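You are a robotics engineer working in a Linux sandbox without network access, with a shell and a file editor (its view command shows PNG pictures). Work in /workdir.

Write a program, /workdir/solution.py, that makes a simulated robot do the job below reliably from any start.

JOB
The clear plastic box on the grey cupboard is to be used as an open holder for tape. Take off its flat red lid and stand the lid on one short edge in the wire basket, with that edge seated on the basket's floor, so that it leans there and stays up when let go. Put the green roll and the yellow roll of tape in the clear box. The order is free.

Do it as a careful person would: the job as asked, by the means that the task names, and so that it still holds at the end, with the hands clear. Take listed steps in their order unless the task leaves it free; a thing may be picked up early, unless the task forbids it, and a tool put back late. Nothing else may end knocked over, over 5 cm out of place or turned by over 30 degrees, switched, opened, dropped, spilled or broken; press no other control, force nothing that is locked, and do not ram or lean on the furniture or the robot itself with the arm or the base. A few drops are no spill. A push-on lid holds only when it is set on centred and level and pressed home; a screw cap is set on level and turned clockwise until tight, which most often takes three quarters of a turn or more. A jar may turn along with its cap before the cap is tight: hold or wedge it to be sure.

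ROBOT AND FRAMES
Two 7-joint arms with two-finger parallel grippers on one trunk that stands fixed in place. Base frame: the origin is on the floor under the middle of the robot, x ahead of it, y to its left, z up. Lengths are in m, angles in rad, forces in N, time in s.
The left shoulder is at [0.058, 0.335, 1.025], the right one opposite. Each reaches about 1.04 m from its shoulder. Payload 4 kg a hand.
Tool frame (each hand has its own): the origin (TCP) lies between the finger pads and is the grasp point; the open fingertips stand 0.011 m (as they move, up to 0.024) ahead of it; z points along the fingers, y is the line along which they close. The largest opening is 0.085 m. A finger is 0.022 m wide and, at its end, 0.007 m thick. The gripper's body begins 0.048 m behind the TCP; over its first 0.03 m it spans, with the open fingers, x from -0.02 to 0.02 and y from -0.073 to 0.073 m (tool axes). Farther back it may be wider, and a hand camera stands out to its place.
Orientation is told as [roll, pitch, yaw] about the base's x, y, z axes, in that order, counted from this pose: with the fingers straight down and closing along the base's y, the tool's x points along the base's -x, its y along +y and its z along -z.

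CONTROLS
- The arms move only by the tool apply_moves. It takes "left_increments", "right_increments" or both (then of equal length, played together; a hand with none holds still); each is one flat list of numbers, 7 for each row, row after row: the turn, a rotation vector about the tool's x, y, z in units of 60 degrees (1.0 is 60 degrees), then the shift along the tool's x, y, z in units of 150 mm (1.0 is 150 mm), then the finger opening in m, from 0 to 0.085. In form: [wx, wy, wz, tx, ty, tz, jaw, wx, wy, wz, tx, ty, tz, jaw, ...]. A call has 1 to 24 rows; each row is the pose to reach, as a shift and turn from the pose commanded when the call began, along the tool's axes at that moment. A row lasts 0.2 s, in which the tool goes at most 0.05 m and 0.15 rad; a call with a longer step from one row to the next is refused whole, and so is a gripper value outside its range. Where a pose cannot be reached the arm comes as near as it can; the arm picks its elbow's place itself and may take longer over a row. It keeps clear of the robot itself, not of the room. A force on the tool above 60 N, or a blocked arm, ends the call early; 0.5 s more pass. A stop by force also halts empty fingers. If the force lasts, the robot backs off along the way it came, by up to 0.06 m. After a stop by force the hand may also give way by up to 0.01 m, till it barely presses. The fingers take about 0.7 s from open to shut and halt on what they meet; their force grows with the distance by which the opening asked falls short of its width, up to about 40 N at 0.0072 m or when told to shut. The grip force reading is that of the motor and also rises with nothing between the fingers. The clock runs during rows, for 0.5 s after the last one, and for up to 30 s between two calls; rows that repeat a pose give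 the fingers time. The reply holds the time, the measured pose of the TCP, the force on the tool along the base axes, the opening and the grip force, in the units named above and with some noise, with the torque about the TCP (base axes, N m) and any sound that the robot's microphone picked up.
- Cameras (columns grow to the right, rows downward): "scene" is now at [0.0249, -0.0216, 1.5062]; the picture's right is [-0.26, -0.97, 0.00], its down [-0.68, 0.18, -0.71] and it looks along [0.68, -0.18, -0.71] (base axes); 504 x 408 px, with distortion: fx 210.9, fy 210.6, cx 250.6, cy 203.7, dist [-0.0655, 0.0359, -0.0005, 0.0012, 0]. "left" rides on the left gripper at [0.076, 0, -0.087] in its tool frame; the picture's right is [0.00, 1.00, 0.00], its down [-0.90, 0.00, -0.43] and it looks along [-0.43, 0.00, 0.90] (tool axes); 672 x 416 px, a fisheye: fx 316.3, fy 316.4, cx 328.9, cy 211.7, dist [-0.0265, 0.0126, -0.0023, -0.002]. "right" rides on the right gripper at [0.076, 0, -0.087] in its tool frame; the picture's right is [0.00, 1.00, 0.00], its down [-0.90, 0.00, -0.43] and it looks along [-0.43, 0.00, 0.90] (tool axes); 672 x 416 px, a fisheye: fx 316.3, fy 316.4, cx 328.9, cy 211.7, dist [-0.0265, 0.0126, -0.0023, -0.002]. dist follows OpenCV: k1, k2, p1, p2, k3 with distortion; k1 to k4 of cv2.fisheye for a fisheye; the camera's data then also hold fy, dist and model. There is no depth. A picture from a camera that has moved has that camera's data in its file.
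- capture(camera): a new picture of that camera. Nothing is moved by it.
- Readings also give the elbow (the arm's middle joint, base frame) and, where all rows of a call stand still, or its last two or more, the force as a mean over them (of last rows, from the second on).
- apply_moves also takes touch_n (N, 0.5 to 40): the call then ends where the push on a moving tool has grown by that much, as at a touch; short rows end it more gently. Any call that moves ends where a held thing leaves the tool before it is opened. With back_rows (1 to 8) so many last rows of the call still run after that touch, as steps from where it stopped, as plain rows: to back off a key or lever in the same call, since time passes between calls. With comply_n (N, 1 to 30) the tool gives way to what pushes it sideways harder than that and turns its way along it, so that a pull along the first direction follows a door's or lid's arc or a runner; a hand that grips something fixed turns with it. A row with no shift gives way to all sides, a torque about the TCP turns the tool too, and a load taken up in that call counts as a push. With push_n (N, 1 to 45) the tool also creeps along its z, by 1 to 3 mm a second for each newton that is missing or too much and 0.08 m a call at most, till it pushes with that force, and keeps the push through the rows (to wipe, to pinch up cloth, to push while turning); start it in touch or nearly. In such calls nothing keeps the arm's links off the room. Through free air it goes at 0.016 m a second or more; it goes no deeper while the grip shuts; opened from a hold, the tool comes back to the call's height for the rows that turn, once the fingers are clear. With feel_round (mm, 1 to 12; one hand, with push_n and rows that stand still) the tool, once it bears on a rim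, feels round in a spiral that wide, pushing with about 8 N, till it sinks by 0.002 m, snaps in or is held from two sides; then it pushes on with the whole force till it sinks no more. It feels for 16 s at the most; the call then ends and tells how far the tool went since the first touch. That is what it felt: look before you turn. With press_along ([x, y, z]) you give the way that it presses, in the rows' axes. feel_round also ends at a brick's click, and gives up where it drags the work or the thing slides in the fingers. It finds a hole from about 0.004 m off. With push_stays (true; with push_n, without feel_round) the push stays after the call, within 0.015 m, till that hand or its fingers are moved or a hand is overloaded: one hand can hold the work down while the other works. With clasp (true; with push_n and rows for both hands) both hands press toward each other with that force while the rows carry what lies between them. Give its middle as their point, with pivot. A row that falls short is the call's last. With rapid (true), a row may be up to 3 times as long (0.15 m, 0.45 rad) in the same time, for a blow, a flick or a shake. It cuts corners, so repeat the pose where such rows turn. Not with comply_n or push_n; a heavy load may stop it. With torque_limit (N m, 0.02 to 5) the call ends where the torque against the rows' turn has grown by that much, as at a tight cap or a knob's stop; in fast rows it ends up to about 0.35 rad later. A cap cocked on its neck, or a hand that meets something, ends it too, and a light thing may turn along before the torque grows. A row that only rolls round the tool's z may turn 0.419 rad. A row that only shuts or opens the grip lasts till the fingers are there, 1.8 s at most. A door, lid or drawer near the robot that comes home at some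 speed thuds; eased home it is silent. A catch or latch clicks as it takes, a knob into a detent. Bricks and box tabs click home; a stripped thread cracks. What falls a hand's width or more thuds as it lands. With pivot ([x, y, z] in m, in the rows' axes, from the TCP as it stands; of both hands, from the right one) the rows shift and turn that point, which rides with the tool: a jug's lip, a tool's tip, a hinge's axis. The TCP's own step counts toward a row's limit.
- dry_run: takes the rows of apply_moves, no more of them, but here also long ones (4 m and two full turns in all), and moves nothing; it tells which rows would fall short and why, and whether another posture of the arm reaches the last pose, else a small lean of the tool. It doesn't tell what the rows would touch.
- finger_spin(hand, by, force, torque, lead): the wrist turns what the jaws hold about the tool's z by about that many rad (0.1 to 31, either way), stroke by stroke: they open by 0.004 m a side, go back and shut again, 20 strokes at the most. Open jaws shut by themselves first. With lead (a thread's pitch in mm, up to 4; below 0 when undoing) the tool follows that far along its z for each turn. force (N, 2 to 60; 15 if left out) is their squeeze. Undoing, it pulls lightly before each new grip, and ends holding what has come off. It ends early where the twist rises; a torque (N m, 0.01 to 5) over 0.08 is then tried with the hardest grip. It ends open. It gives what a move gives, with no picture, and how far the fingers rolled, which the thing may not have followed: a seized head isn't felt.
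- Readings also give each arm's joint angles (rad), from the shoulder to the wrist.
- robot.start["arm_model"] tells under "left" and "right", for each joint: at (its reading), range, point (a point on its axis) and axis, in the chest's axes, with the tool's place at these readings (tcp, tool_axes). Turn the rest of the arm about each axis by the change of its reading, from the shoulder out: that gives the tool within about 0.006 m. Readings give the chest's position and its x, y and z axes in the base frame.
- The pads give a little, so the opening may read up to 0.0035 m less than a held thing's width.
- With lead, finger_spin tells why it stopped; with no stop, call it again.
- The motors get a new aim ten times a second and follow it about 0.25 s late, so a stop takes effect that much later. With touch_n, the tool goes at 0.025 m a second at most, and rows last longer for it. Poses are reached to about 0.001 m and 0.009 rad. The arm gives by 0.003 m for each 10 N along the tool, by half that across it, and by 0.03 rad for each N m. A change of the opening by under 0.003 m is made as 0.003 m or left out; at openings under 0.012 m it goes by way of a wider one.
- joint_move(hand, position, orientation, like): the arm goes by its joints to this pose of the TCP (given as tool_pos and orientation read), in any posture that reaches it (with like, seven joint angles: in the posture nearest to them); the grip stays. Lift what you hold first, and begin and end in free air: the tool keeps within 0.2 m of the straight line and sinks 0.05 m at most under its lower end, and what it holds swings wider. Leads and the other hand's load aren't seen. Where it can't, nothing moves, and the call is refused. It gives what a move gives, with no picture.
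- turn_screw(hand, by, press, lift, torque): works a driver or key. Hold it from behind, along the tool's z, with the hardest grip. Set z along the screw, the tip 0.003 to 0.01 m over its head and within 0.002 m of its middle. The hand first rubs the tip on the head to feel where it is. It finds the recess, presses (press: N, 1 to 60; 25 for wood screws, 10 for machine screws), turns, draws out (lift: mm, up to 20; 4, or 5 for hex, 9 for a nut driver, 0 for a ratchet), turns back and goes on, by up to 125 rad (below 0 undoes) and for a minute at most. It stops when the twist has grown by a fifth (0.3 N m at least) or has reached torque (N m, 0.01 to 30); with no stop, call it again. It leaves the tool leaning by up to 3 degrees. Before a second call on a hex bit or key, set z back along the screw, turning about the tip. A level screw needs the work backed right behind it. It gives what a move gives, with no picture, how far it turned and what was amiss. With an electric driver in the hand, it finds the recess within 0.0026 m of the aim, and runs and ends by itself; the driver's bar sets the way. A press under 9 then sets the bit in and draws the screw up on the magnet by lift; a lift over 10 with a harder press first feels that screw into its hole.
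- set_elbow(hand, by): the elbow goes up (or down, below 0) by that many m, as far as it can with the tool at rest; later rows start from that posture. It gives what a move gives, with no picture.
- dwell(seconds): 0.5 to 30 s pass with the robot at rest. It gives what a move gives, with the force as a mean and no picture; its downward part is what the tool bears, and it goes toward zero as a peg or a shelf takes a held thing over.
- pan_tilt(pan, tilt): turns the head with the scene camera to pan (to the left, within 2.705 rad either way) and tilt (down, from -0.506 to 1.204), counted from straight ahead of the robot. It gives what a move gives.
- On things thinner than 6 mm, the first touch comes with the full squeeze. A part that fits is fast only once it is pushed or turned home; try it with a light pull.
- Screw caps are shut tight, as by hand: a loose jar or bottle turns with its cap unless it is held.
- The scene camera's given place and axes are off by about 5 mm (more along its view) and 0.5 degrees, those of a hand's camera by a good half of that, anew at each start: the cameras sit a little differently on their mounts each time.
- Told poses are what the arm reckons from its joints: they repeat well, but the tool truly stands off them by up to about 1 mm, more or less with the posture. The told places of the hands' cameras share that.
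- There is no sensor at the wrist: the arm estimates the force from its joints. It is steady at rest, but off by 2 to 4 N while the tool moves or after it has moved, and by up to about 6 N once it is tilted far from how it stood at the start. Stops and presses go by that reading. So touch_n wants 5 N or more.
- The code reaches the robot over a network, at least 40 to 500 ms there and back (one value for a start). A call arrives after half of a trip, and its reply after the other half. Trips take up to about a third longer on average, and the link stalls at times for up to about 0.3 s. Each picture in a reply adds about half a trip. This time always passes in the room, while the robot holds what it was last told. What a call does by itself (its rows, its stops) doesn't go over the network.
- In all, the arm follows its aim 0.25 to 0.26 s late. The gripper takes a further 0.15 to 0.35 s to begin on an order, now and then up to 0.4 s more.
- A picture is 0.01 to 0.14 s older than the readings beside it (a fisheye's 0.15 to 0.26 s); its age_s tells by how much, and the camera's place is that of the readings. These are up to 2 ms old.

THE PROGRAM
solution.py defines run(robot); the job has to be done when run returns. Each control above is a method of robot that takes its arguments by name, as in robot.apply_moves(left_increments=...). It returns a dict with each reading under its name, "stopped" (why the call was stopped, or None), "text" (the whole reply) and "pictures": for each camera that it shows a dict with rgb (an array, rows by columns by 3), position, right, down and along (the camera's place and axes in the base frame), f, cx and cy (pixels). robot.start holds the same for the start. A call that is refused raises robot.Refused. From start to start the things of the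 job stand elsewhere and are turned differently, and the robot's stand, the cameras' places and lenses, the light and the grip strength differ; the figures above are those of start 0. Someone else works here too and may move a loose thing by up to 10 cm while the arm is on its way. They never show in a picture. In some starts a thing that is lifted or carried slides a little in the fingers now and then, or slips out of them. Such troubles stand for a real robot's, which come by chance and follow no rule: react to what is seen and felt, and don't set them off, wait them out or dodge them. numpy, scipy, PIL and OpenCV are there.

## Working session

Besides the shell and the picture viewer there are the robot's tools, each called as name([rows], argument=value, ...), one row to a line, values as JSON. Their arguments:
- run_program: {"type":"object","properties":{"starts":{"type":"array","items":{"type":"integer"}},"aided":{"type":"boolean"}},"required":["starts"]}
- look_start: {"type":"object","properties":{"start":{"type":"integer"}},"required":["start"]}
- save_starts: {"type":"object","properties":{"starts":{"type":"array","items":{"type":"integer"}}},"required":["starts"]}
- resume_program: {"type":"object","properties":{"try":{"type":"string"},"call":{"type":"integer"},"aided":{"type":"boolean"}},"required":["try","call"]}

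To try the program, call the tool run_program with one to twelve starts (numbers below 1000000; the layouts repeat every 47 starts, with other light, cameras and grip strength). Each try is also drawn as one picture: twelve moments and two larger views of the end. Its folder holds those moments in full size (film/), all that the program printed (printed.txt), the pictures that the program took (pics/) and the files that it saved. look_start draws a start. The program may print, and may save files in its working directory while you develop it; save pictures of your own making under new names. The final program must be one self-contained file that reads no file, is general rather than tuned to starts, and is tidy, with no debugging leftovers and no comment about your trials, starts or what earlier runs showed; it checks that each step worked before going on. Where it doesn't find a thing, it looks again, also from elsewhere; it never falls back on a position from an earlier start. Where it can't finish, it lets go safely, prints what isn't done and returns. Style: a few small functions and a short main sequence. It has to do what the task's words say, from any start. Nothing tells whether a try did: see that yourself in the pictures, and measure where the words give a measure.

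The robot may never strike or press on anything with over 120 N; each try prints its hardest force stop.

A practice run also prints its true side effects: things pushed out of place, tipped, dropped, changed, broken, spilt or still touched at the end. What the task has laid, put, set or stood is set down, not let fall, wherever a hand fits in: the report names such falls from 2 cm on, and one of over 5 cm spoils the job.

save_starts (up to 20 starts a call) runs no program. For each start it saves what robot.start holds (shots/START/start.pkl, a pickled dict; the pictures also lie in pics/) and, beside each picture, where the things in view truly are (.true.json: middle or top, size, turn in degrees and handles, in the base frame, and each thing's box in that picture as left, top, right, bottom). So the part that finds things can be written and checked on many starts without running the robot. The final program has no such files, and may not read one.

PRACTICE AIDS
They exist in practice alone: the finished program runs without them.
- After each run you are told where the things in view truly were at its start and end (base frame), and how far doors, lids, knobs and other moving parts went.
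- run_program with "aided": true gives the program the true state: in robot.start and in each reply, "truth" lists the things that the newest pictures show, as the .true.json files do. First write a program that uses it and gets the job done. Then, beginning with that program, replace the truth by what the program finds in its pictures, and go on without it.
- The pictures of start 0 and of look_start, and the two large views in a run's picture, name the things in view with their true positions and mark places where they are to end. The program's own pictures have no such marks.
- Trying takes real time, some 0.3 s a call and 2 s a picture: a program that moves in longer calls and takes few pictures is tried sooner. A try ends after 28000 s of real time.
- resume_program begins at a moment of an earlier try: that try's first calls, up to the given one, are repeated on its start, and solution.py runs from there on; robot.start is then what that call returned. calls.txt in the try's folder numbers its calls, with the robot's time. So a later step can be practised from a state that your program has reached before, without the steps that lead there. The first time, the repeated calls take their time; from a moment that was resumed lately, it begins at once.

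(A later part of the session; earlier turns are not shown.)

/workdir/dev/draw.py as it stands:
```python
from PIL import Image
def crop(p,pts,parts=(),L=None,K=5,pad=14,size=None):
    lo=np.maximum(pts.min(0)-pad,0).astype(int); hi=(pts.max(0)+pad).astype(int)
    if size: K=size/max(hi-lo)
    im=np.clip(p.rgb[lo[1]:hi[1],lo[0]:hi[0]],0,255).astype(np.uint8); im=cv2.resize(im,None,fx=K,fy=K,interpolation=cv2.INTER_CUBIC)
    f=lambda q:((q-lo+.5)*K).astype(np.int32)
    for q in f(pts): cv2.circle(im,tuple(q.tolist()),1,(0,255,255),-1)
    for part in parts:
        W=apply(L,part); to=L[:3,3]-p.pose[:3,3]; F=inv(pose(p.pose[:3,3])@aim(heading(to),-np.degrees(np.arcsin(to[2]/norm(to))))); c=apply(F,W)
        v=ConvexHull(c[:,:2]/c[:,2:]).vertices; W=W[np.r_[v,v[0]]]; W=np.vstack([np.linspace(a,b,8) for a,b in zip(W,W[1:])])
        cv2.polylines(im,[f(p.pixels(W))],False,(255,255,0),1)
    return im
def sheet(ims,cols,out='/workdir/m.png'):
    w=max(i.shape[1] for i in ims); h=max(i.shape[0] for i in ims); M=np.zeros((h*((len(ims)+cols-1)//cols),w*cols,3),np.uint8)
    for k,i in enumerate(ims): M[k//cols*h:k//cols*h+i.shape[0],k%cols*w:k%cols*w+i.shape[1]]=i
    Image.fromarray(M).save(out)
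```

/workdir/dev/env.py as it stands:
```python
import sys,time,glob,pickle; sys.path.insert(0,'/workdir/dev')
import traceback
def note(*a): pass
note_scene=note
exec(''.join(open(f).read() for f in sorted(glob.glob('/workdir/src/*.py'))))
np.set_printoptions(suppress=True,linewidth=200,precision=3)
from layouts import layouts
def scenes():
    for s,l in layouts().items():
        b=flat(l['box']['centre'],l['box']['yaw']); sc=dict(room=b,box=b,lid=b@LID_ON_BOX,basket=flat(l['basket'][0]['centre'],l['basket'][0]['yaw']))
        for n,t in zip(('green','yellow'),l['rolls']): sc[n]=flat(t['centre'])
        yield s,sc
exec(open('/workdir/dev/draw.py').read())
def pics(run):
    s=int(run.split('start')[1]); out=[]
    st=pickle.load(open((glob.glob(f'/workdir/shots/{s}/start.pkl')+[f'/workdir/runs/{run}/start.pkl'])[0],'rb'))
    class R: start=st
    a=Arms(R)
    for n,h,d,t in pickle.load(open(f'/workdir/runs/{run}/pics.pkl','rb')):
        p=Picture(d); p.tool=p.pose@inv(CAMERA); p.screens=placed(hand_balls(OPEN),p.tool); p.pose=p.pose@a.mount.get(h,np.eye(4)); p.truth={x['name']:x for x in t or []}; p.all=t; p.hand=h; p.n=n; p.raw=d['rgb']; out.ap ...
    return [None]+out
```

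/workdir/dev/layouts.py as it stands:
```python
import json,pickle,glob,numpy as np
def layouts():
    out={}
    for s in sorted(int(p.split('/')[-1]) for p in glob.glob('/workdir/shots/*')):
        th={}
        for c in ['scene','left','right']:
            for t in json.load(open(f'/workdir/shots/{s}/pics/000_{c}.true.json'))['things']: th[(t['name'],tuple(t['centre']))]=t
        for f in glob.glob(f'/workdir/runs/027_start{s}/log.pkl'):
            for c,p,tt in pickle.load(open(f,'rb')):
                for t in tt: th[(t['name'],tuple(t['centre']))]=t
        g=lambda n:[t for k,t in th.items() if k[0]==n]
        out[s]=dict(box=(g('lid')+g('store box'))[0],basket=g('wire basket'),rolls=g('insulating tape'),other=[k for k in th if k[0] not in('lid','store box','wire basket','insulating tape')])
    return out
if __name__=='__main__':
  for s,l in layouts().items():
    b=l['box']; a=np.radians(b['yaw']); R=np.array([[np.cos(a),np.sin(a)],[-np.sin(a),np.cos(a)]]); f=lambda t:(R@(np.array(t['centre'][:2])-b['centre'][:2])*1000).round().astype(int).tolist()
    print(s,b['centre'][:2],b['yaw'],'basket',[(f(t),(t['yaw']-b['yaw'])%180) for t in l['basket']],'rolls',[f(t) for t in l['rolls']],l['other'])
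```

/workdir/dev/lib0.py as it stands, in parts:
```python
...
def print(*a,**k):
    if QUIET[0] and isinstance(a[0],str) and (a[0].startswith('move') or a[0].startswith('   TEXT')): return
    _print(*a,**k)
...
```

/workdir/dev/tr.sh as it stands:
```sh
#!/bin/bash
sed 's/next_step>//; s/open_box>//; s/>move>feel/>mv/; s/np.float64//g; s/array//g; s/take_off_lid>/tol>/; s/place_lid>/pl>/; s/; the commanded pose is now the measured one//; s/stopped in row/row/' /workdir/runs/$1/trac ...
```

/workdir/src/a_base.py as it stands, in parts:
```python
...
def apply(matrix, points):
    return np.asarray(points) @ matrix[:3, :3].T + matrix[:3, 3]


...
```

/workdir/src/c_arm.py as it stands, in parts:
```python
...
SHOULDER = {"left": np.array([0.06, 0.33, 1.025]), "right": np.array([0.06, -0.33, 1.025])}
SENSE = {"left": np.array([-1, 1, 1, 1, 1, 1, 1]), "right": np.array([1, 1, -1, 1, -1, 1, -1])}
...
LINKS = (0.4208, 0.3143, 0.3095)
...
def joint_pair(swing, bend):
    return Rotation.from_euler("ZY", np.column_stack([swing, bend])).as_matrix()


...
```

```bash
cd /workdir && Q=1 dev/tr.sh 040_start0 250 | grep -B12 -A3 'STOP' | head -40; echo; dev/tr.sh 040_start4 200 | grep -A14 'stand_lid>feel' | grep -v 'fit\|dwell' | head -90
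```

```text
36 t71.5 pl>hand_over>travel>rise>mv right p[0.7525,-0.1254,1.0488] F[-2.3,-3.5,0.8] w0.0853 g0.1 q[-0.2,0.7,-0.3,1.6,1.4,-0.6,-0.8]
37 t75.4 pl>hand_over>travel>swing right p[0.6814,-0.1165,1.0833] F[-0.3,-1.1,2.8] w0.0853 g0.1 q[-0.3,0.9,-0.2,1.2,1.9,-1.4,-1.9]
38 t76.2 pl>hand_over>travel>mv right p[0.6815,-0.1163,1.0835] F[-0.2,-1.0,2.7] w0.0853 g0.1 q[-0.3,0.9,-0.2,1.2,1.9,-1.4,-1.9]
39 t77.0 pl>hand_over>carry>mv left p[0.7839,0.0042,0.9127] F[0.1,-2.7,-1.1] w0.0172 g39.6 q[0.2,1.0,-0.1,1.6,-2.3,0.7,1.2]
40 tNone pl>hand_over>carry left every row is in reach
41 t79.8 pl>hand_over>carry>mv left p[0.6531,0.0644,0.9306] F[1.5,-0.5,-0.3] w0.0172 g40.2 q[-0.1,1.1,-0.0,1.2,-1.3,1.5,1.6]
     = lid [0.661, -0.007, 0.936] y-15.0 t46 [0.865, 1.008]
43 tNone pl>hand_over>picture left PIC7
45 tNone pl>hand_over>picture right PIC8
# fit follow 0.908 (([ 0.6535, -0.0045,  0.9409]), (-14.5), ([0.7 , 0.12, 0.7 ]))
# gauge [-5.3 -1.8 -7.2  9.9  0.2  0.1]
46 t84.0 pl>hand_over>grip right p[0.6816,-0.1163,1.0837] F[-2.2,-0.2,4.0] w0.0452 g0.1 q[-0.3,0.9,-0.2,1.1,1.9,-1.4,-1.9]
47 t85.4 pl>hand_over>mv right p[0.6935,-0.1166,0.9799] F[-0.2,-1.9,1.6] w0.0452 g0.0 q[-0.2,1.2,-0.2,0.9,1.9,-1.6,-1.8] STOP row 3 (right hand): the arm was blocked X{'the right forearm leant on something, up to 74 N': '', 'stops so far': 1, 'stoppe
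# TROUBLE the right hand did not get there: row 3 (right hand): the arm was blocked
48 t89.0 let_go>feel left p[0.6521,0.0643,0.8698] F[-0.2,-0.3,2.7] w0.0172 g40.2 q[-0.1,1.2,-0.0,1.2,-1.3,1.5,1.7] STOP row 14 (left hand): the force on the tool changed by as much as was asked; the commanded pose now lies on the row's line, as far a
     = lid [0.66, -0.007, 0.876] y-14.0 t45 [0.805, 0.947]
49 t90.4 let_go>grip left p[0.652,0.0645,0.87] F[-0.3,-0.1,2.0] w0.0328 g0.0 q[-0.1,1.2,-0.0,1.2,-1.3,1.5,1.7] X{'the right forearm leant on something, up to 5 N': '', 'stops so far': 1}
     = lid [0.678, 0.001, 0.821] y5.0 t7 [0.807, 0.836]

82 t172.0 pl>stand_lid>feel left p[0.8998,0.1973,1.0113] F[1.5,0.6,-2.4] w0.0163 g32.1
     = lid [0.934, 0.195, 0.956] y121.0 t81 [0.863, 1.048]
83 t175.8 pl>stand_lid>feel left p[0.9028,0.1949,0.9685] F[1.7,1.2,-2.8] w0.0163 g31.3
     = lid [0.938, 0.194, 0.913] y125.0 t81 [0.82, 1.005]
84 t180.2 pl>stand_lid>feel left p[0.9007,0.1929,0.9564] F[0.7,1.9,-2.6] w0.0163 g31.7
     = lid [0.936, 0.195, 0.901] y128.0 t81 [0.808, 0.993]
86 tNone pl>stand_lid>look>picture left PIC13
88 tNone pl>stand_lid>look>picture right PIC14
# gauge [ 2.1 -0.1 -0.6 -0.2 -0.2  0.1]
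# INBASKET felt [  38.9  -13.7   17.1 -121.1    9.3  -10.2]
# INBASKET seen [  38.   -13.    19.1 -120.9    9.1  -10.3]
89 t185.3 pl>stand_lid>grip left p[0.9008,0.1932,0.9553] F[0.7,0.6,-3.2] w0.0211 g0.0
     = lid [0.935, 0.194, 0.9] y122.0 t80 [0.809, 0.992]
90 t186.9 pl>stand_lid>grip left p[0.9008,0.1932,0.9555] F[0.7,0.6,-3.3] w0.0283 g0.0
     = lid [0.934, 0.193, 0.9] y115.0 t78 [0.809, 0.991]
91 t188.4 pl>stand_lid>grip left p[0.9008,0.1931,0.9555] F[0.7,0.6,-3.3] w0.0384 g0.0
     = lid [0.932, 0.19, 0.899] y108.0 t76 [0.809, 0.99]
92 t190.2 pl>stand_lid>grip left p[0.9008,0.1931,0.9555] F[0.7,0.6,-3.3] w0.0504 g0.0
--
101 t203.6 pl>stand_lid>feel left p[0.9002,0.1978,1.015] F[0.1,1.1,-2.5] w0.0163 g31.2
     = lid [0.933, 0.196, 0.959] y103.0 t81 [0.87, 1.049]
102 t205.4 pl>rest>rise>mv right p[0.8615,0.0681,1.0496] F[-0.6,-1.1,2.7] w0.0852 g0.0
103 t211.6 pl>rest>swing right p[0.5775,-0.2565,1.1471] F[0.4,0.4,1.7] w0.0852 g0.1
104 t212.6 pl>sight_basket>carry>mv left p[0.8999,0.1974,1.0146] F[0.5,1.6,-3.9] w0.0163 g31.6
105 tNone pl>sight_basket>carry left every row is in reach
106 t214.2 pl>sight_basket>carry>mv left p[0.8975,0.1983,1.0558] F[0.5,1.7,-3.7] w0.0163 g31.4
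     = lid [0.93, 0.196, 1.0] y106.0 t81 [0.91, 1.09]
107 t219.7 pl>sight_basket>look_at>travel>swing right p[0.8619,0.0675,1.0497] F[-3.0,-1.5,0.7] w0.0852 g0.0
108 t220.7 pl>sight_basket>look_at>travel>mv right p[0.8632,0.0668,1.0147] F[-3.4,-0.7,3.8] w0.0852 g0.2
110 tNone pl>sight_basket>picture right PIC17
112 tNone pl>sight_basket>picture left PIC18
# gauge [-2.1 -5.1 -0.5  0.1 -0.1 -4.6]
113 t229.9 pl>stand_lid>feel left p[0.906,0.1943,1.0134] F[0.6,0.9,-2.3] w0.0163 g31.6
     = lid [0.934, 0.194, 0.955] y123.0 t81 [0.862, 1.048]
114 t233.7 pl>stand_lid>feel left p[0.9093,0.1917,0.9704] F[0.6,1.1,-1.5] w0.0163 g31.6
     = lid [0.937, 0.193, 0.912] y124.0 t81 [0.82, 1.005]
115 t237.8 pl>stand_lid>feel left p[0.9077,0.1905,0.9587] F[-0.3,0.6,0.0] w0.0163 g31.4
     = lid [0.935, 0.194, 0.901] y129.0 t81 [0.808, 0.993]
     = wire basket [0.91, 0.181, 0.83] y-131.0 t0 [0.8, 0.86]
117 tNone pl>stand_lid>look>picture left PIC19
119 tNone pl>stand_lid>look>picture right PIC20
# gauge [ 1.6 -0.3 -0.1 -0.1 -0.4  0.3]
# INBASKET felt [  38.   -13.1   17.4 -120.9    9.   -10.4]
# INBASKET seen [  36.9  -13.1   19.  -120.8    8.6  -10.7]
120 t242.9 pl>stand_lid>grip left p[0.9075,0.1907,0.9568] F[0.5,0.8,-1.8] w0.0211 g0.0
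     = lid [0.934, 0.193, 0.9] y123.0 t80 [0.809, 0.992]
121 t244.5 pl>stand_lid>grip left p[0.9075,0.1907,0.957] F[0.5,0.7,-1.8] w0.0283 g0.0
     = lid [0.933, 0.192, 0.9] y117.0 t78 [0.809, 0.991]
122 t246.0 pl>stand_lid>grip left p[0.9075,0.1907,0.957] F[0.5,0.8,-1.8] w0.0384 g0.0
     = lid [0.932, 0.189, 0.9] y110.0 t76 [0.809, 0.99]
--
132 t261.2 pl>stand_lid>feel left p[0.9064,0.1945,1.0165] F[0.7,1.1,-3.0] w0.0168 g31.3
     = lid [0.931, 0.195, 0.959] y108.0 t81 [0.869, 1.049]
133 t262.2 pl>rest>rise>mv right p[0.8621,0.0668,1.0478] F[0.3,-1.6,-0.8] w0.0852 g0.0
134 t267.7 pl>rest>swing right p[0.5766,-0.2567,1.148] F[0.2,-0.4,1.6] w0.0852 g0.1
135 t268.8 pl>sight_basket>carry>mv left p[0.9064,0.1943,1.0161] F[0.8,0.6,-3.2] w0.0168 g31.2
136 tNone pl>sight_basket>carry left every row is in reach
137 t270.5 pl>sight_basket>carry>mv left p[0.896,0.1978,1.056] F[1.2,0.6,-2.4] w0.0168 g30.8
     = lid [0.925, 0.196, 1.001] y85.0 t82 [0.914, 1.087]
138 t275.9 pl>sight_basket>look_at>travel>swing right p[0.8611,0.0671,1.0496] F[-2.2,0.3,2.6] w0.0852 g0.1
139 t276.9 pl>sight_basket>look_at>travel>mv right p[0.8625,0.0663,1.0138] F[-2.8,-0.4,0.7] w0.0852 g0.1
141 tNone pl>sight_basket>picture right PIC23
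143 tNone pl>sight_basket>picture left PIC24
# gauge [-1.9 -7.7 -2.1 -0.4 -1.1 -8.9]
144 t286.4 pl>stand_lid>feel left p[0.9139,0.1905,1.014] F[-0.1,-0.9,-1.7] w0.0168 g31.2
     = lid [0.935, 0.193, 0.955] y122.0 t81 [0.863, 1.048]
145 t290.2 pl>stand_lid>feel left p[0.9165,0.188,0.9708] F[2.1,-0.3,-1.1] w0.0168 g31.2
     = lid [0.937, 0.191, 0.912] y127.0 t82 [0.819, 1.005]
146 t294.4 pl>stand_lid>feel left p[0.9154,0.1882,0.9597] F[1.4,0.7,0.7] w0.0168 g30.8
     = lid [0.936, 0.193, 0.901] y130.0 t81 [0.808, 0.993]
     = wire basket [0.911, 0.179, 0.831] y-131.0 t1 [0.8, 0.861]
148 tNone pl>stand_lid>look>picture left PIC25
150 tNone pl>stand_lid>look>picture right PIC26
# gauge [ 1.3  0.1 -0.7 -0.1 -0.6  0.3]
# INBASKET felt [  39.3  -13.7   17.9 -121.2    9.2  -10.1]
# INBASKET seen [  37.7  -12.9   19.  -121.2    8.6  -10.4]
151 t299.9 pl>stand_lid>grip left p[0.9157,0.1878,0.9585] F[1.0,0.8,-2.0] w0.0211 g0.2
     = lid [0.934, 0.192, 0.9] y122.0 t80 [0.809, 0.992]
152 t301.5 pl>stand_lid>grip left p[0.9157,0.1878,0.9585] F[0.9,0.8,-2.0] w0.0283 g0.0
     = lid [0.934, 0.191, 0.9] y115.0 t78 [0.809, 0.991]
153 t303.1 pl>stand_lid>grip left p[0.9157,0.1878,0.9585] F[0.9,0.8,-2.0] w0.0384 g0.1
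     = lid [0.932, 0.188, 0.899] y108.0 t76 [0.809, 0.989]
--
163 t317.4 pl>stand_lid>feel left p[0.914,0.19,1.0168] F[1.0,1.3,-1.8] w0.0175 g28.0
     = lid [0.93, 0.19, 0.958] y107.0 t83 [0.868, 1.047]
164 t318.6 pl>rest>rise>mv right p[0.8614,0.0675,1.0504] F[-1.9,-1.2,-1.4] w0.0852 g0.2
165 t324.0 pl>rest>swing right p[0.5769,-0.2559,1.1478] F[2.3,1.7,0.4] w0.0852 g0.0
166 t325.0 pl>sight_basket>carry>mv left p[0.914,0.19,1.0169] F[1.4,0.4,-1.7] w0.0175 g27.7
167 tNone pl>sight_basket>carry left every row is in reach
168 t326.7 pl>sight_basket>carry>mv left p[0.8976,0.1956,1.0562] F[0.0,0.2,-3.4] w0.0175 g28.0
```

```bash
cd /workdir && ls runs | sed 's/_start.*//' | uniq -c | tr '\n' ' '; echo; for d in runs/03[3-9]* runs/04*; do grep -h 'INBASKET' $d/trace.txt 2>/dev/null | sed 's/# INBASKET //; s/  */ /g' | tr '\n' ' ' | sed "s/felt/\n${d#runs/} f/g" 2>/dev/null | sed 's/seen/s/; s/open/o/'; done | cut -c1-170
```

```text
      1 003       1 004       1 005       1 006       1 007       1 008       1 009       1 010       1 011       1 012       1 013       1 014       1 015       1 016       1 017       1 018       1 019       1 020       1 021       1 022       1 023       1 024       1 025       1 026      12 027       1 028       3 029       2 030       3 031       1 032       1 033       1 034       1 035       1 036       1 037       6 038       3 039      10 040 
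hover t13 f0.863 [ 42.1 0.8 76. -103.8 13.6 -9.4] 
033_start7 f [ 38.6 -13.5 20.9 -120.9 9.2 -10.7] s t9 f0.808 [ 38.1 -12.9 20.8 -119.2 8.8 -11.2] o t10 f0.808 [ 39.7 -12.8 20.5 -119.2 9.5 -10.3] hover t10 f0.87 [ 39.7 -
033_start7 f [ 36.5 -14.3 19.1 -121.2 6. -11. ] s t6 f0.808 [ 39.2 -11.8 19.2 -119.5 5.7 -11. ] o t6 f0.808 [ 69.3 -12.8 19.1 -120. 5.7 -10.7] hover t6 f0.87 [ 33.1 -9.9 
033_start7 f [ 35.8 -16.2 24.2 -121.1 8.8 -14. ] s t9 f0.809 [ 60.6 -15.9 24. -108.3 8.5 -14. ] o t18 f0.813 [ 64.8 -12. 21.4 -107.5 17.9 -2.8] hover t8 f0.868 [ 42. -6.9
033_start7 f [ 37.7 -13.9 32.7 -118.4 5.7 -14.6] s t6 f0.818 [ 31.7 1. 32.4 -99.4 6. -14.3] o t-4 f0.807 [ 27.4 -11. 22.9 -100. -3.8 -18.8] hover t6 f0.825 [ 31.9 -4. 38.
034_start7 f [ 37.8 -15.9 26. -120.9 9.3 -14.1] s t9 f0.81 [ 36.6 -14.4 26.1 -119.8 9.1 -14.6] o t19 f0.807 [ 38.5 -17.3 28.1 -117. 18.7 -18. ] hover t9 f0.865 [ 38.8 -15
034_start7 f [ 35.2 -15.3 20.5 -121.1 5.9 -13.8] s t6 f0.807 [ 35.8 -14.9 20.6 -120.2 5.6 -13.9] o t6 f0.807 [ 35.9 -14.2 20.1 -120.7 5.8 -12.5] hover t6 f0.869 [ 38.3 -1
034_start7 f [ 38.5 -10.7 17.9 -121. 6. -7.7] s t6 f0.809 [ 37.6 -10.9 18.1 -120.5 5.7 -7.7] o t6 f0.809 [ 38.1 -10.6 18.2 -120.5 5.8 -7.5] hover t6 f0.87 [ 39.6 -10.4 79
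034_start7 f [ 39.5 -11.4 19.1 -120.8 9.2 -7.6] s t9 f0.809 [ 39.3 -11.5 19.2 -120.7 9.2 -7.6] o t12 f0.81 [ 41.2 -11.4 19.5 -120.4 12.4 -6. ] hover t9 f0.866 [ 42.2 -11.
034_start7 f [ 39.2 -16.1 21.2 -120.4 13.3 -11. ] s t13 f0.808 [ 40.3 -13.5 21.6 -119.8 13. -10.7] o t24 f0.811 [ 44.8 -12.5 22.7 -118.5 23.4 -5.6] hover t13 f0.87 [ 43.6
034_start7 f [ 39. -17. 23. -120.8 13.2 -13.5] s t13 f0.807 [ 39.6 -14.5 23.5 -120.1 12.9 -13.9] o t14 f0.807 [ 40.3 -14.1 22.3 -120.1 13.6 -11.8] hover t12 f0.865 [ 38.9
034_start7 f [ 35.3 -12.4 18.4 -121.7 2.7 -10.7] s t3 f0.808 [ 36.2 -11.4 18.5 -120.6 2.4 -10.8] o t-8 f0.808 [ 33.5 -7.8 15.8 -121.8 -7.6 -8.6] hover t3 f0.871 [ 37.9 -8
034_start7 f [ 34.2 -14. 20.2 -121.4 2.8 -13.9] s t3 f0.807 [ 35.3 -13.3 20.4 -120.8 2.7 -14.1] o t-8 f0.807 [ 32. -8.8 16.7 -121.6 -7.8 -10.7] hover t3 f0.869 [ 37.5 -11
034_start7 f [ 36.4 -11.4 17.8 -121.7 3.1 -8.2] s t3 f0.809 [ 35.5 -10.4 18.4 -120.5 2.7 -8.4] o t3 f0.809 [ 35.5 -10.4 18.4 -120.5 2.8 -8.2] hover t3 f0.872 [ 38.6 -9.8 
034_start7 f [ 35.3 -17.5 25.5 -121. 9. -17.1] s t9 f0.808 [ 35. -15.8 26. -119.6 8.4 -17.2] o t19 f0.807 [ 38.3 -17.8 28.3 -116.6 18.6 -18.4] hover t8 f0.863 [ 36.7 -15.
034_start7 f [ 34.2 -16.3 23.9 -121.4 5.8 -16.9] s t5 f0.808 [ 33.4 -14.5 24.5 -120.5 5.4 -17.2] o t-4 f0.807 [ 32.2 -10.6 18.1 -121.9 -4.4 -11.9] hover t6 f0.869 [ 38.4 
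034_start7 f [ 40.2 -15.1 23.2 -119.7 16.9 -10.9] s t17 f0.808 [ 39.4 -13.6 23.5 -118.9 16.6 -10.7] o t17 f0.808 [ 39.8 -13.7 23.6 -118.8 16.7 -10.8] hover t16 f0.866 [ 4
034_start7 f [ 39.7 -16.8 25.2 -120.2 17.1 -13.4] s t17 f0.808 [ 40. -13.6 25.7 -118.9 16.8 -13.5] o t16 f0.808 [ 40.6 -14.1 23.5 -119.1 16.6 -10.6] hover t16 f0.864 [ 38
034_start7 f [ 36.8 -19. 26.5 -120.1 12.9 -17.1] s t13 f0.808 [ 36.9 -16.4 26.9 -119.7 12.7 -17. ] o t22 f0.808 [ 39.7 -17.6 29.6 -116.5 22.5 -17.8] hover t13 f0.866 [ 41
035_start2 f [ 36.9 -15.2 19. -121.2 9. -11.3] s t9 f0.808 [ 38. -14.3 19.5 -120.3 9.2 -11.3] o t9 f0.808 [ 38.3 -14.5 19.7 -120.2 9.5 -11.4] hover t8 f0.867 [ 46.1 -11.9
035_start2 f [ 39.2 -17.8 22.2 -120.1 16. -12.4] s t16 f0.808 [ 39.3 -16.3 22.3 -117.7 16. -12.3] o t17 f0.808 [ 39.2 -16.2 22.1 -118. 16.8 -11.7] hover t14 f0.855 [ 50.5
035_start2 f [ 42.7 -13.2 32.8 -115.2 16.2 -13.3] hover t13 f0.863 [ 42.2 0.8 75.9 -103.7 13.5 -9.5] 
037_start7 f [ 41.1 -16.4 24.5 -120.4 16.1 -12.9] s t16 f0.808 [ 40.6 -15.4 24.7 -119.3 15.9 -13.7] o t16 f0.808 [ 40.4 -14.1 22.8 -119.6 16.1 -10.7] hover t16 f0.865 [ 4
037_start7 f [ 41.8 -14.8 22.5 -120.1 16.1 -10.3] s t16 f0.808 [ 40.7 -14. 22.4 -119.8 15.9 -10.2] o t26 f0.811 [ 44.6 -12.8 23.5 -118.6 25.7 -5.5] hover t15 f0.87 [ 43.6
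037_start7 f [ 39.3 -15.7 22.5 -120.3 14. -11.9] s t14 f0.807 [ 39.7 -14.9 22.7 -119.5 13.8 -11.9] o t16 f0.808 [ 40.8 -14.7 23. -118.9 16.2 -11.2] hover t13 f0.865 [ 40.
037_start7 f [ 40.4 -16.4 24.7 -120. 17.8 -12. ] s t18 f0.809 [ 40.1 -13.7 24.8 -118.3 17.5 -12. ] o t18 f0.809 [ 40.5 -13.7 24.8 -118.1 17.6 -12. ] hover t17 f0.865 [ 43
037_start7 f [ 42.4 -16.3 25.3 -119.7 20.4 -11.3] s t20 f0.809 [ 41.5 -13.9 25.9 -117.4 19.8 -11.7] o t30 f0.811 [ 45.9 -13.8 26.5 -117.3 29.6 -7.9] hover t20 f0.867 [ 45
037_start7 f [ 40.2 -14.9 21.5 -121. 11.3 -11.5] s t11 f0.807 [ 39.4 -14. 21.8 -120.8 11.1 -11.7] o t12 f0.808 [ 39.9 -13.7 22. -120.7 12.1 -11.2] hover t11 f0.866 [ 39.2
037_start7 f [ 38.9 -13.4 20.6 -120.5 11. -9.9] s t11 f0.808 [ 38.3 -13.5 20.8 -120.1 10.8 -10. ] o t11 f0.808 [ 39.3 -12.6 20.9 -120. 10.9 -9.5] hover t11 f0.871 [ 41.7 
037_start7 f [ 37.8 -14.6 20. -121. 8.2 -10.2] s t8 f0.808 [ 37.4 -12.3 19.9 -120.8 7.7 -10.2] o t8 f0.808 [ 37.7 -12.4 19.9 -120.5 7.8 -10.1] hover t8 f0.871 [ 40.5 -13.
037_start7 f [ 37.7 -13.4 20.1 -121.2 7.9 -11.7] s t8 f0.808 [ 36.2 -13.6 20.5 -120.4 7.6 -11.7] o t8 f0.808 [ 37.6 -12.4 20.2 -120.5 7.8 -10.9] hover t8 f0.87 [ 39.4 -14
037_start7 f [ 38.9 -16.9 26.1 -120.4 14.1 -13.6] s t14 f0.81 [ 38.8 -12.6 26.7 -118. 13.7 -13.7] o t24 f0.809 [ 40.5 -14.5 29.4 -113.7 23.8 -15.8] hover t13 f0.865 [ 39.
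037_start7 f [ 41.7 -14.3 21.1 -120.1 16.3 -8.6] s t16 f0.809 [ 40. -13.2 21.6 -119.8 15.7 -9. ] o t26 f0.811 [ 45.3 -11.7 24.3 -118.3 26.4 -5. ] hover t16 f0.868 [ 42.8 
037_start7 f [ 43.9 -16.3 25.1 -119.5 23.3 -10.3] s t23 f0.809 [ 41.9 -15. 25.7 -118.1 23.1 -10.3] o t32 f0.812 [ 44.5 -13.2 27.5 -115.9 32.1 -6.6] hover t22 f0.866 [ 46.
037_start7 f [ 37. -15.4 22.6 -120.6 11.1 -13.2] s t11 f0.807 [ 37.9 -14.3 22.9 -120.2 11.1 -13. ] o t12 f0.808 [ 38.6 -14.4 22.3 -120. 12.2 -11.5] hover t10 f0.87 [ 37.3
037_start7 f [ 40.2 -14.4 20. -121.3 8.8 -10.6] s t9 f0.808 [ 37.1 -13.5 20.5 -121.2 8.4 -10.5] o t9 f0.808 [ 38.3 -12.8 20.2 -121.6 9.5 -9.4] hover t8 f0.867 [ 39.5 -10.
037_start7 f [ 36. -13.6 20.4 -121.1 9. -10.5] s t9 f0.808 [ 36.4 -12.5 20.9 -120.5 8.8 -10.2] o t9 f0.808 [ 37.4 -12.3 20.9 -120.3 9. -10. ] hover t9 f0.87 [ 36.5 -13.5 
037_start7 f [ 38. -11.7 20.4 -121. 9.2 -10.7] s t9 f0.808 [ 37.4 -13.3 20.7 -121.6 8.9 -10.5] o t9 f0.808 [ 39.2 -12.3 20.2 -121.3 9.6 -8.7] hover t9 f0.865 [ 37.9 -9.8 
037_start7 f [ 37.7 -15.4 20.8 -120.8 8.9 -10.5] s t9 f0.808 [ 36.5 -13.2 20.9 -121. 8.7 -10.7] o t10 f0.808 [ 38.8 -12. 20.7 -120.7 10.1 -9. ] hover t8 f0.866 [ 39.2 -18
037_start7 f [ 38.6 -13.9 21.5 -116.9 9.3 -10.8] s t9 f0.808 [ 37.8 -12.6 21.2 -117.3 9. -10.5] o t9 f0.809 [ 38.2 -10.9 20.2 -118.8 9.5 -7.8] hover t9 f0.867 [ 37.8 -12.
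037_start7 f [ 36.8 -14.1 20.3 -124.8 8.8 -11. ] s t9 f0.807 [ 36.6 -13.9 20.8 -122.1 8.7 -11.3] o t10 f0.808 [ 39.2 -13. 20.7 -120.8 9.9 -10.3] 
038_start2 f [ 38.4 -15. 19.2 -120.7 9.2 -10.8] s [ 38.3 -14.4 19.4 -121.1 9.1 -10.7] o [ 38.9 -15.2 19.2 -121.6 11.2 -9.7] 
038_start22 f [ 38.6 -12.7 21.3 -121.2 9. -10.3] s [ 36.2 -15.8 20.3 -120. 8.8 -12.2] o [ 35.7 -15.3 20.3 -120. 8.7 -12. ] 
040_start4 f [ 38.9 -13.7 17.1 -121.1 9.3 -10.2] s [ 38. -13. 19.1 -120.9 9.1 -10.3] o [ 43.6 -11.1 19.8 -120. 19. -5.4] 
040_start4 f [ 38. -13.1 17.4 -120.9 9. -10.4] s [ 36.9 -13.1 19. -120.8 8.6 -10.7] o [ 42.5 -11.7 19.9 -119.4 18.6 -6.3] 
040_start4 f [ 39.3 -13.7 17.9 -121.2 9.2 -10.1] s [ 37.7 -12.9 19. -121.2 8.6 -10.4] o [ 43.6 -11.8 19.5 -120.1 18.5 -5.8] 
040_start4 f [ 38.3 -13.2 18.1 -121.3 8.9 -10.3] s [ 37.8 -11.4 19.3 -121. 8.6 -10.3] o [ 36. -12.7 18.9 -121.1 9.7 -9.3] 
040_start5 f [ 38.1 -14.4 18.5 -120.9 9. -10.7] s [ 37.9 -14.5 18.5 -120.9 9. -10.7] o [ 37.8 -15. 18.5 -120.7 9.3 -11.1] 
040_start6 f [ 36.9 -14.2 19.5 -120.9 8.7 -10.8] s [ 37.3 -14.6 19.9 -121.1 9. -11.1] o [ 37.9 -13.4 19.3 -120.9 9.9 -9.8] 
040_start7 f [ 37.4 -14. 18.8 -120.8 9. -10.9] s [ 37.8 -14.8 20.4 -120.7 9.4 -10.9] o [ 39.1 -15.8 20.9 -120.6 10.2 -11. ] 
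040_start8 f [ 37.3 -13.4 22.7 -121. 8.9 -10.7] s [ 42. -6.9 17.7 -121.5 9. -6.8] o [ 40.9 -6.1 17.5 -122.1 8.7 -6.6] 
```

```bash
cd /workdir && cat > dev/t8.py <<'EOF'
exec(open('/workdir/dev/env.py').read())
import re
S=dict(scenes())
print('shoulder y in room', sorted(round(apply(inv(sc['room']),SHOULDER['right'])[1],2) for sc in S.values()))
for d in sorted(glob.glob('/workdir/runs/'+sys.argv[1]+'*')):
    s=int(d.split('start')[1])%47
    if s not in S: continue
    r=inv(S[s]['room']); E=[];W=[]
    for l in open(d+'/trace.txt'):
        m=re.search(r' right p.* q(\[[^]]*\])',l)
        if m:
            q=np.array(eval(m[1]))*SENSE['right']; A=joint_pair([q[0]],[q[1]])[0]; e=SHOULDER['right']+A[:,2]*LINKS[0]; w=e+(A@joint_pair([q[2]],[q[3]])[0])[:,2]*LINKS[1]
            E.append(apply(r,e)); W.append(apply(r,w))
            if 'leant' in l and 'STOP' in l: print('  leant',E[-1],W[-1])
    print(d[-12:],np.min(E,0),np.min(W,0))
EOF
python dev/t8.py 040; for s in 4 5 6 7 8; do echo $s; awk '/INBASKET open/{buf=""} /= lid/{buf=buf $0 "\n"; last=$0} END{printf "%s", buf; print "last", last}' runs/040_start$s/trace.txt | tail -4; done
```

```text
shoulder y in room [np.float64(0.24), np.float64(0.27), np.float64(0.27), np.float64(0.27), np.float64(0.28), np.float64(0.29), np.float64(0.29), np.float64(0.29), np.float64(0.29), np.float64(0.29), np.float64(0.29), np.float64(0.29), np.float64(0.3), np.float64(0.3), np.float64(0.3), np.float64(0.3), np.float64(0.3), np.float64(0.31), np.float64(0.31), np.float64(0.32), np.float64(0.32), np.float64(0.32), np.float64(0.32), np.float64(0.32), np.float64(0.32), np.float64(0.32), np.float64(0.32), np.float64(0.32), np.float64(0.35), np.float64(0.35), np.float64(0.35), np.float64(0.36), np.float64(0.54), np.float64(0.56)]
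  leant [-0.553  0.019  0.377] [-0.364 -0.179  0.223]
s/040_start0 [-0.872  0.019  0.377] [-0.578 -0.179  0.121]
s/040_start1 [-0.806  0.274  0.297] [-0.629  0.1    0.113]
  leant [-0.52  -0.044  0.297] [-0.39  -0.089  0.014]
  leant [-0.52  -0.044  0.297] [-0.39  -0.089  0.014]
/040_start20 [-0.817 -0.044  0.297] [-0.535 -0.122  0.014]
s/040_start3 [-0.784 -0.014  0.213] [-0.547 -0.12   0.125]
/040_start30 [-0.811 -0.027  0.129] [-0.577 -0.113  0.043]
s/040_start4 [-0.822 -0.015  0.377] [-0.59  -0.122  0.099]
s/040_start5 [-0.72  -0.076  0.338] [-0.53  -0.15   0.067]
s/040_start6 [-0.737 -0.055  0.255] [-0.526 -0.148  0.106]
s/040_start7 [-0.726 -0.027  0.377] [-0.516 -0.165  0.125]
s/040_start8 [-0.824 -0.037  0.255] [-0.663 -0.162  0.036]
4
last      = lid [0.933, 0.188, 0.9] y120.0 t80 [0.809, 0.991]
5
last      = lid [0.939, -0.126, 0.901] y-104.0 t81 [0.808, 0.993]
6
last      = lid [0.831, 0.001, 0.9] y-55.0 t81 [0.808, 0.992]
7
last      = lid [0.897, -0.003, 0.9] y-131.0 t81 [0.808, 0.993]
8
last      = lid [0.931, -0.005, 0.9] y-87.0 t81 [0.81, 0.99]
```

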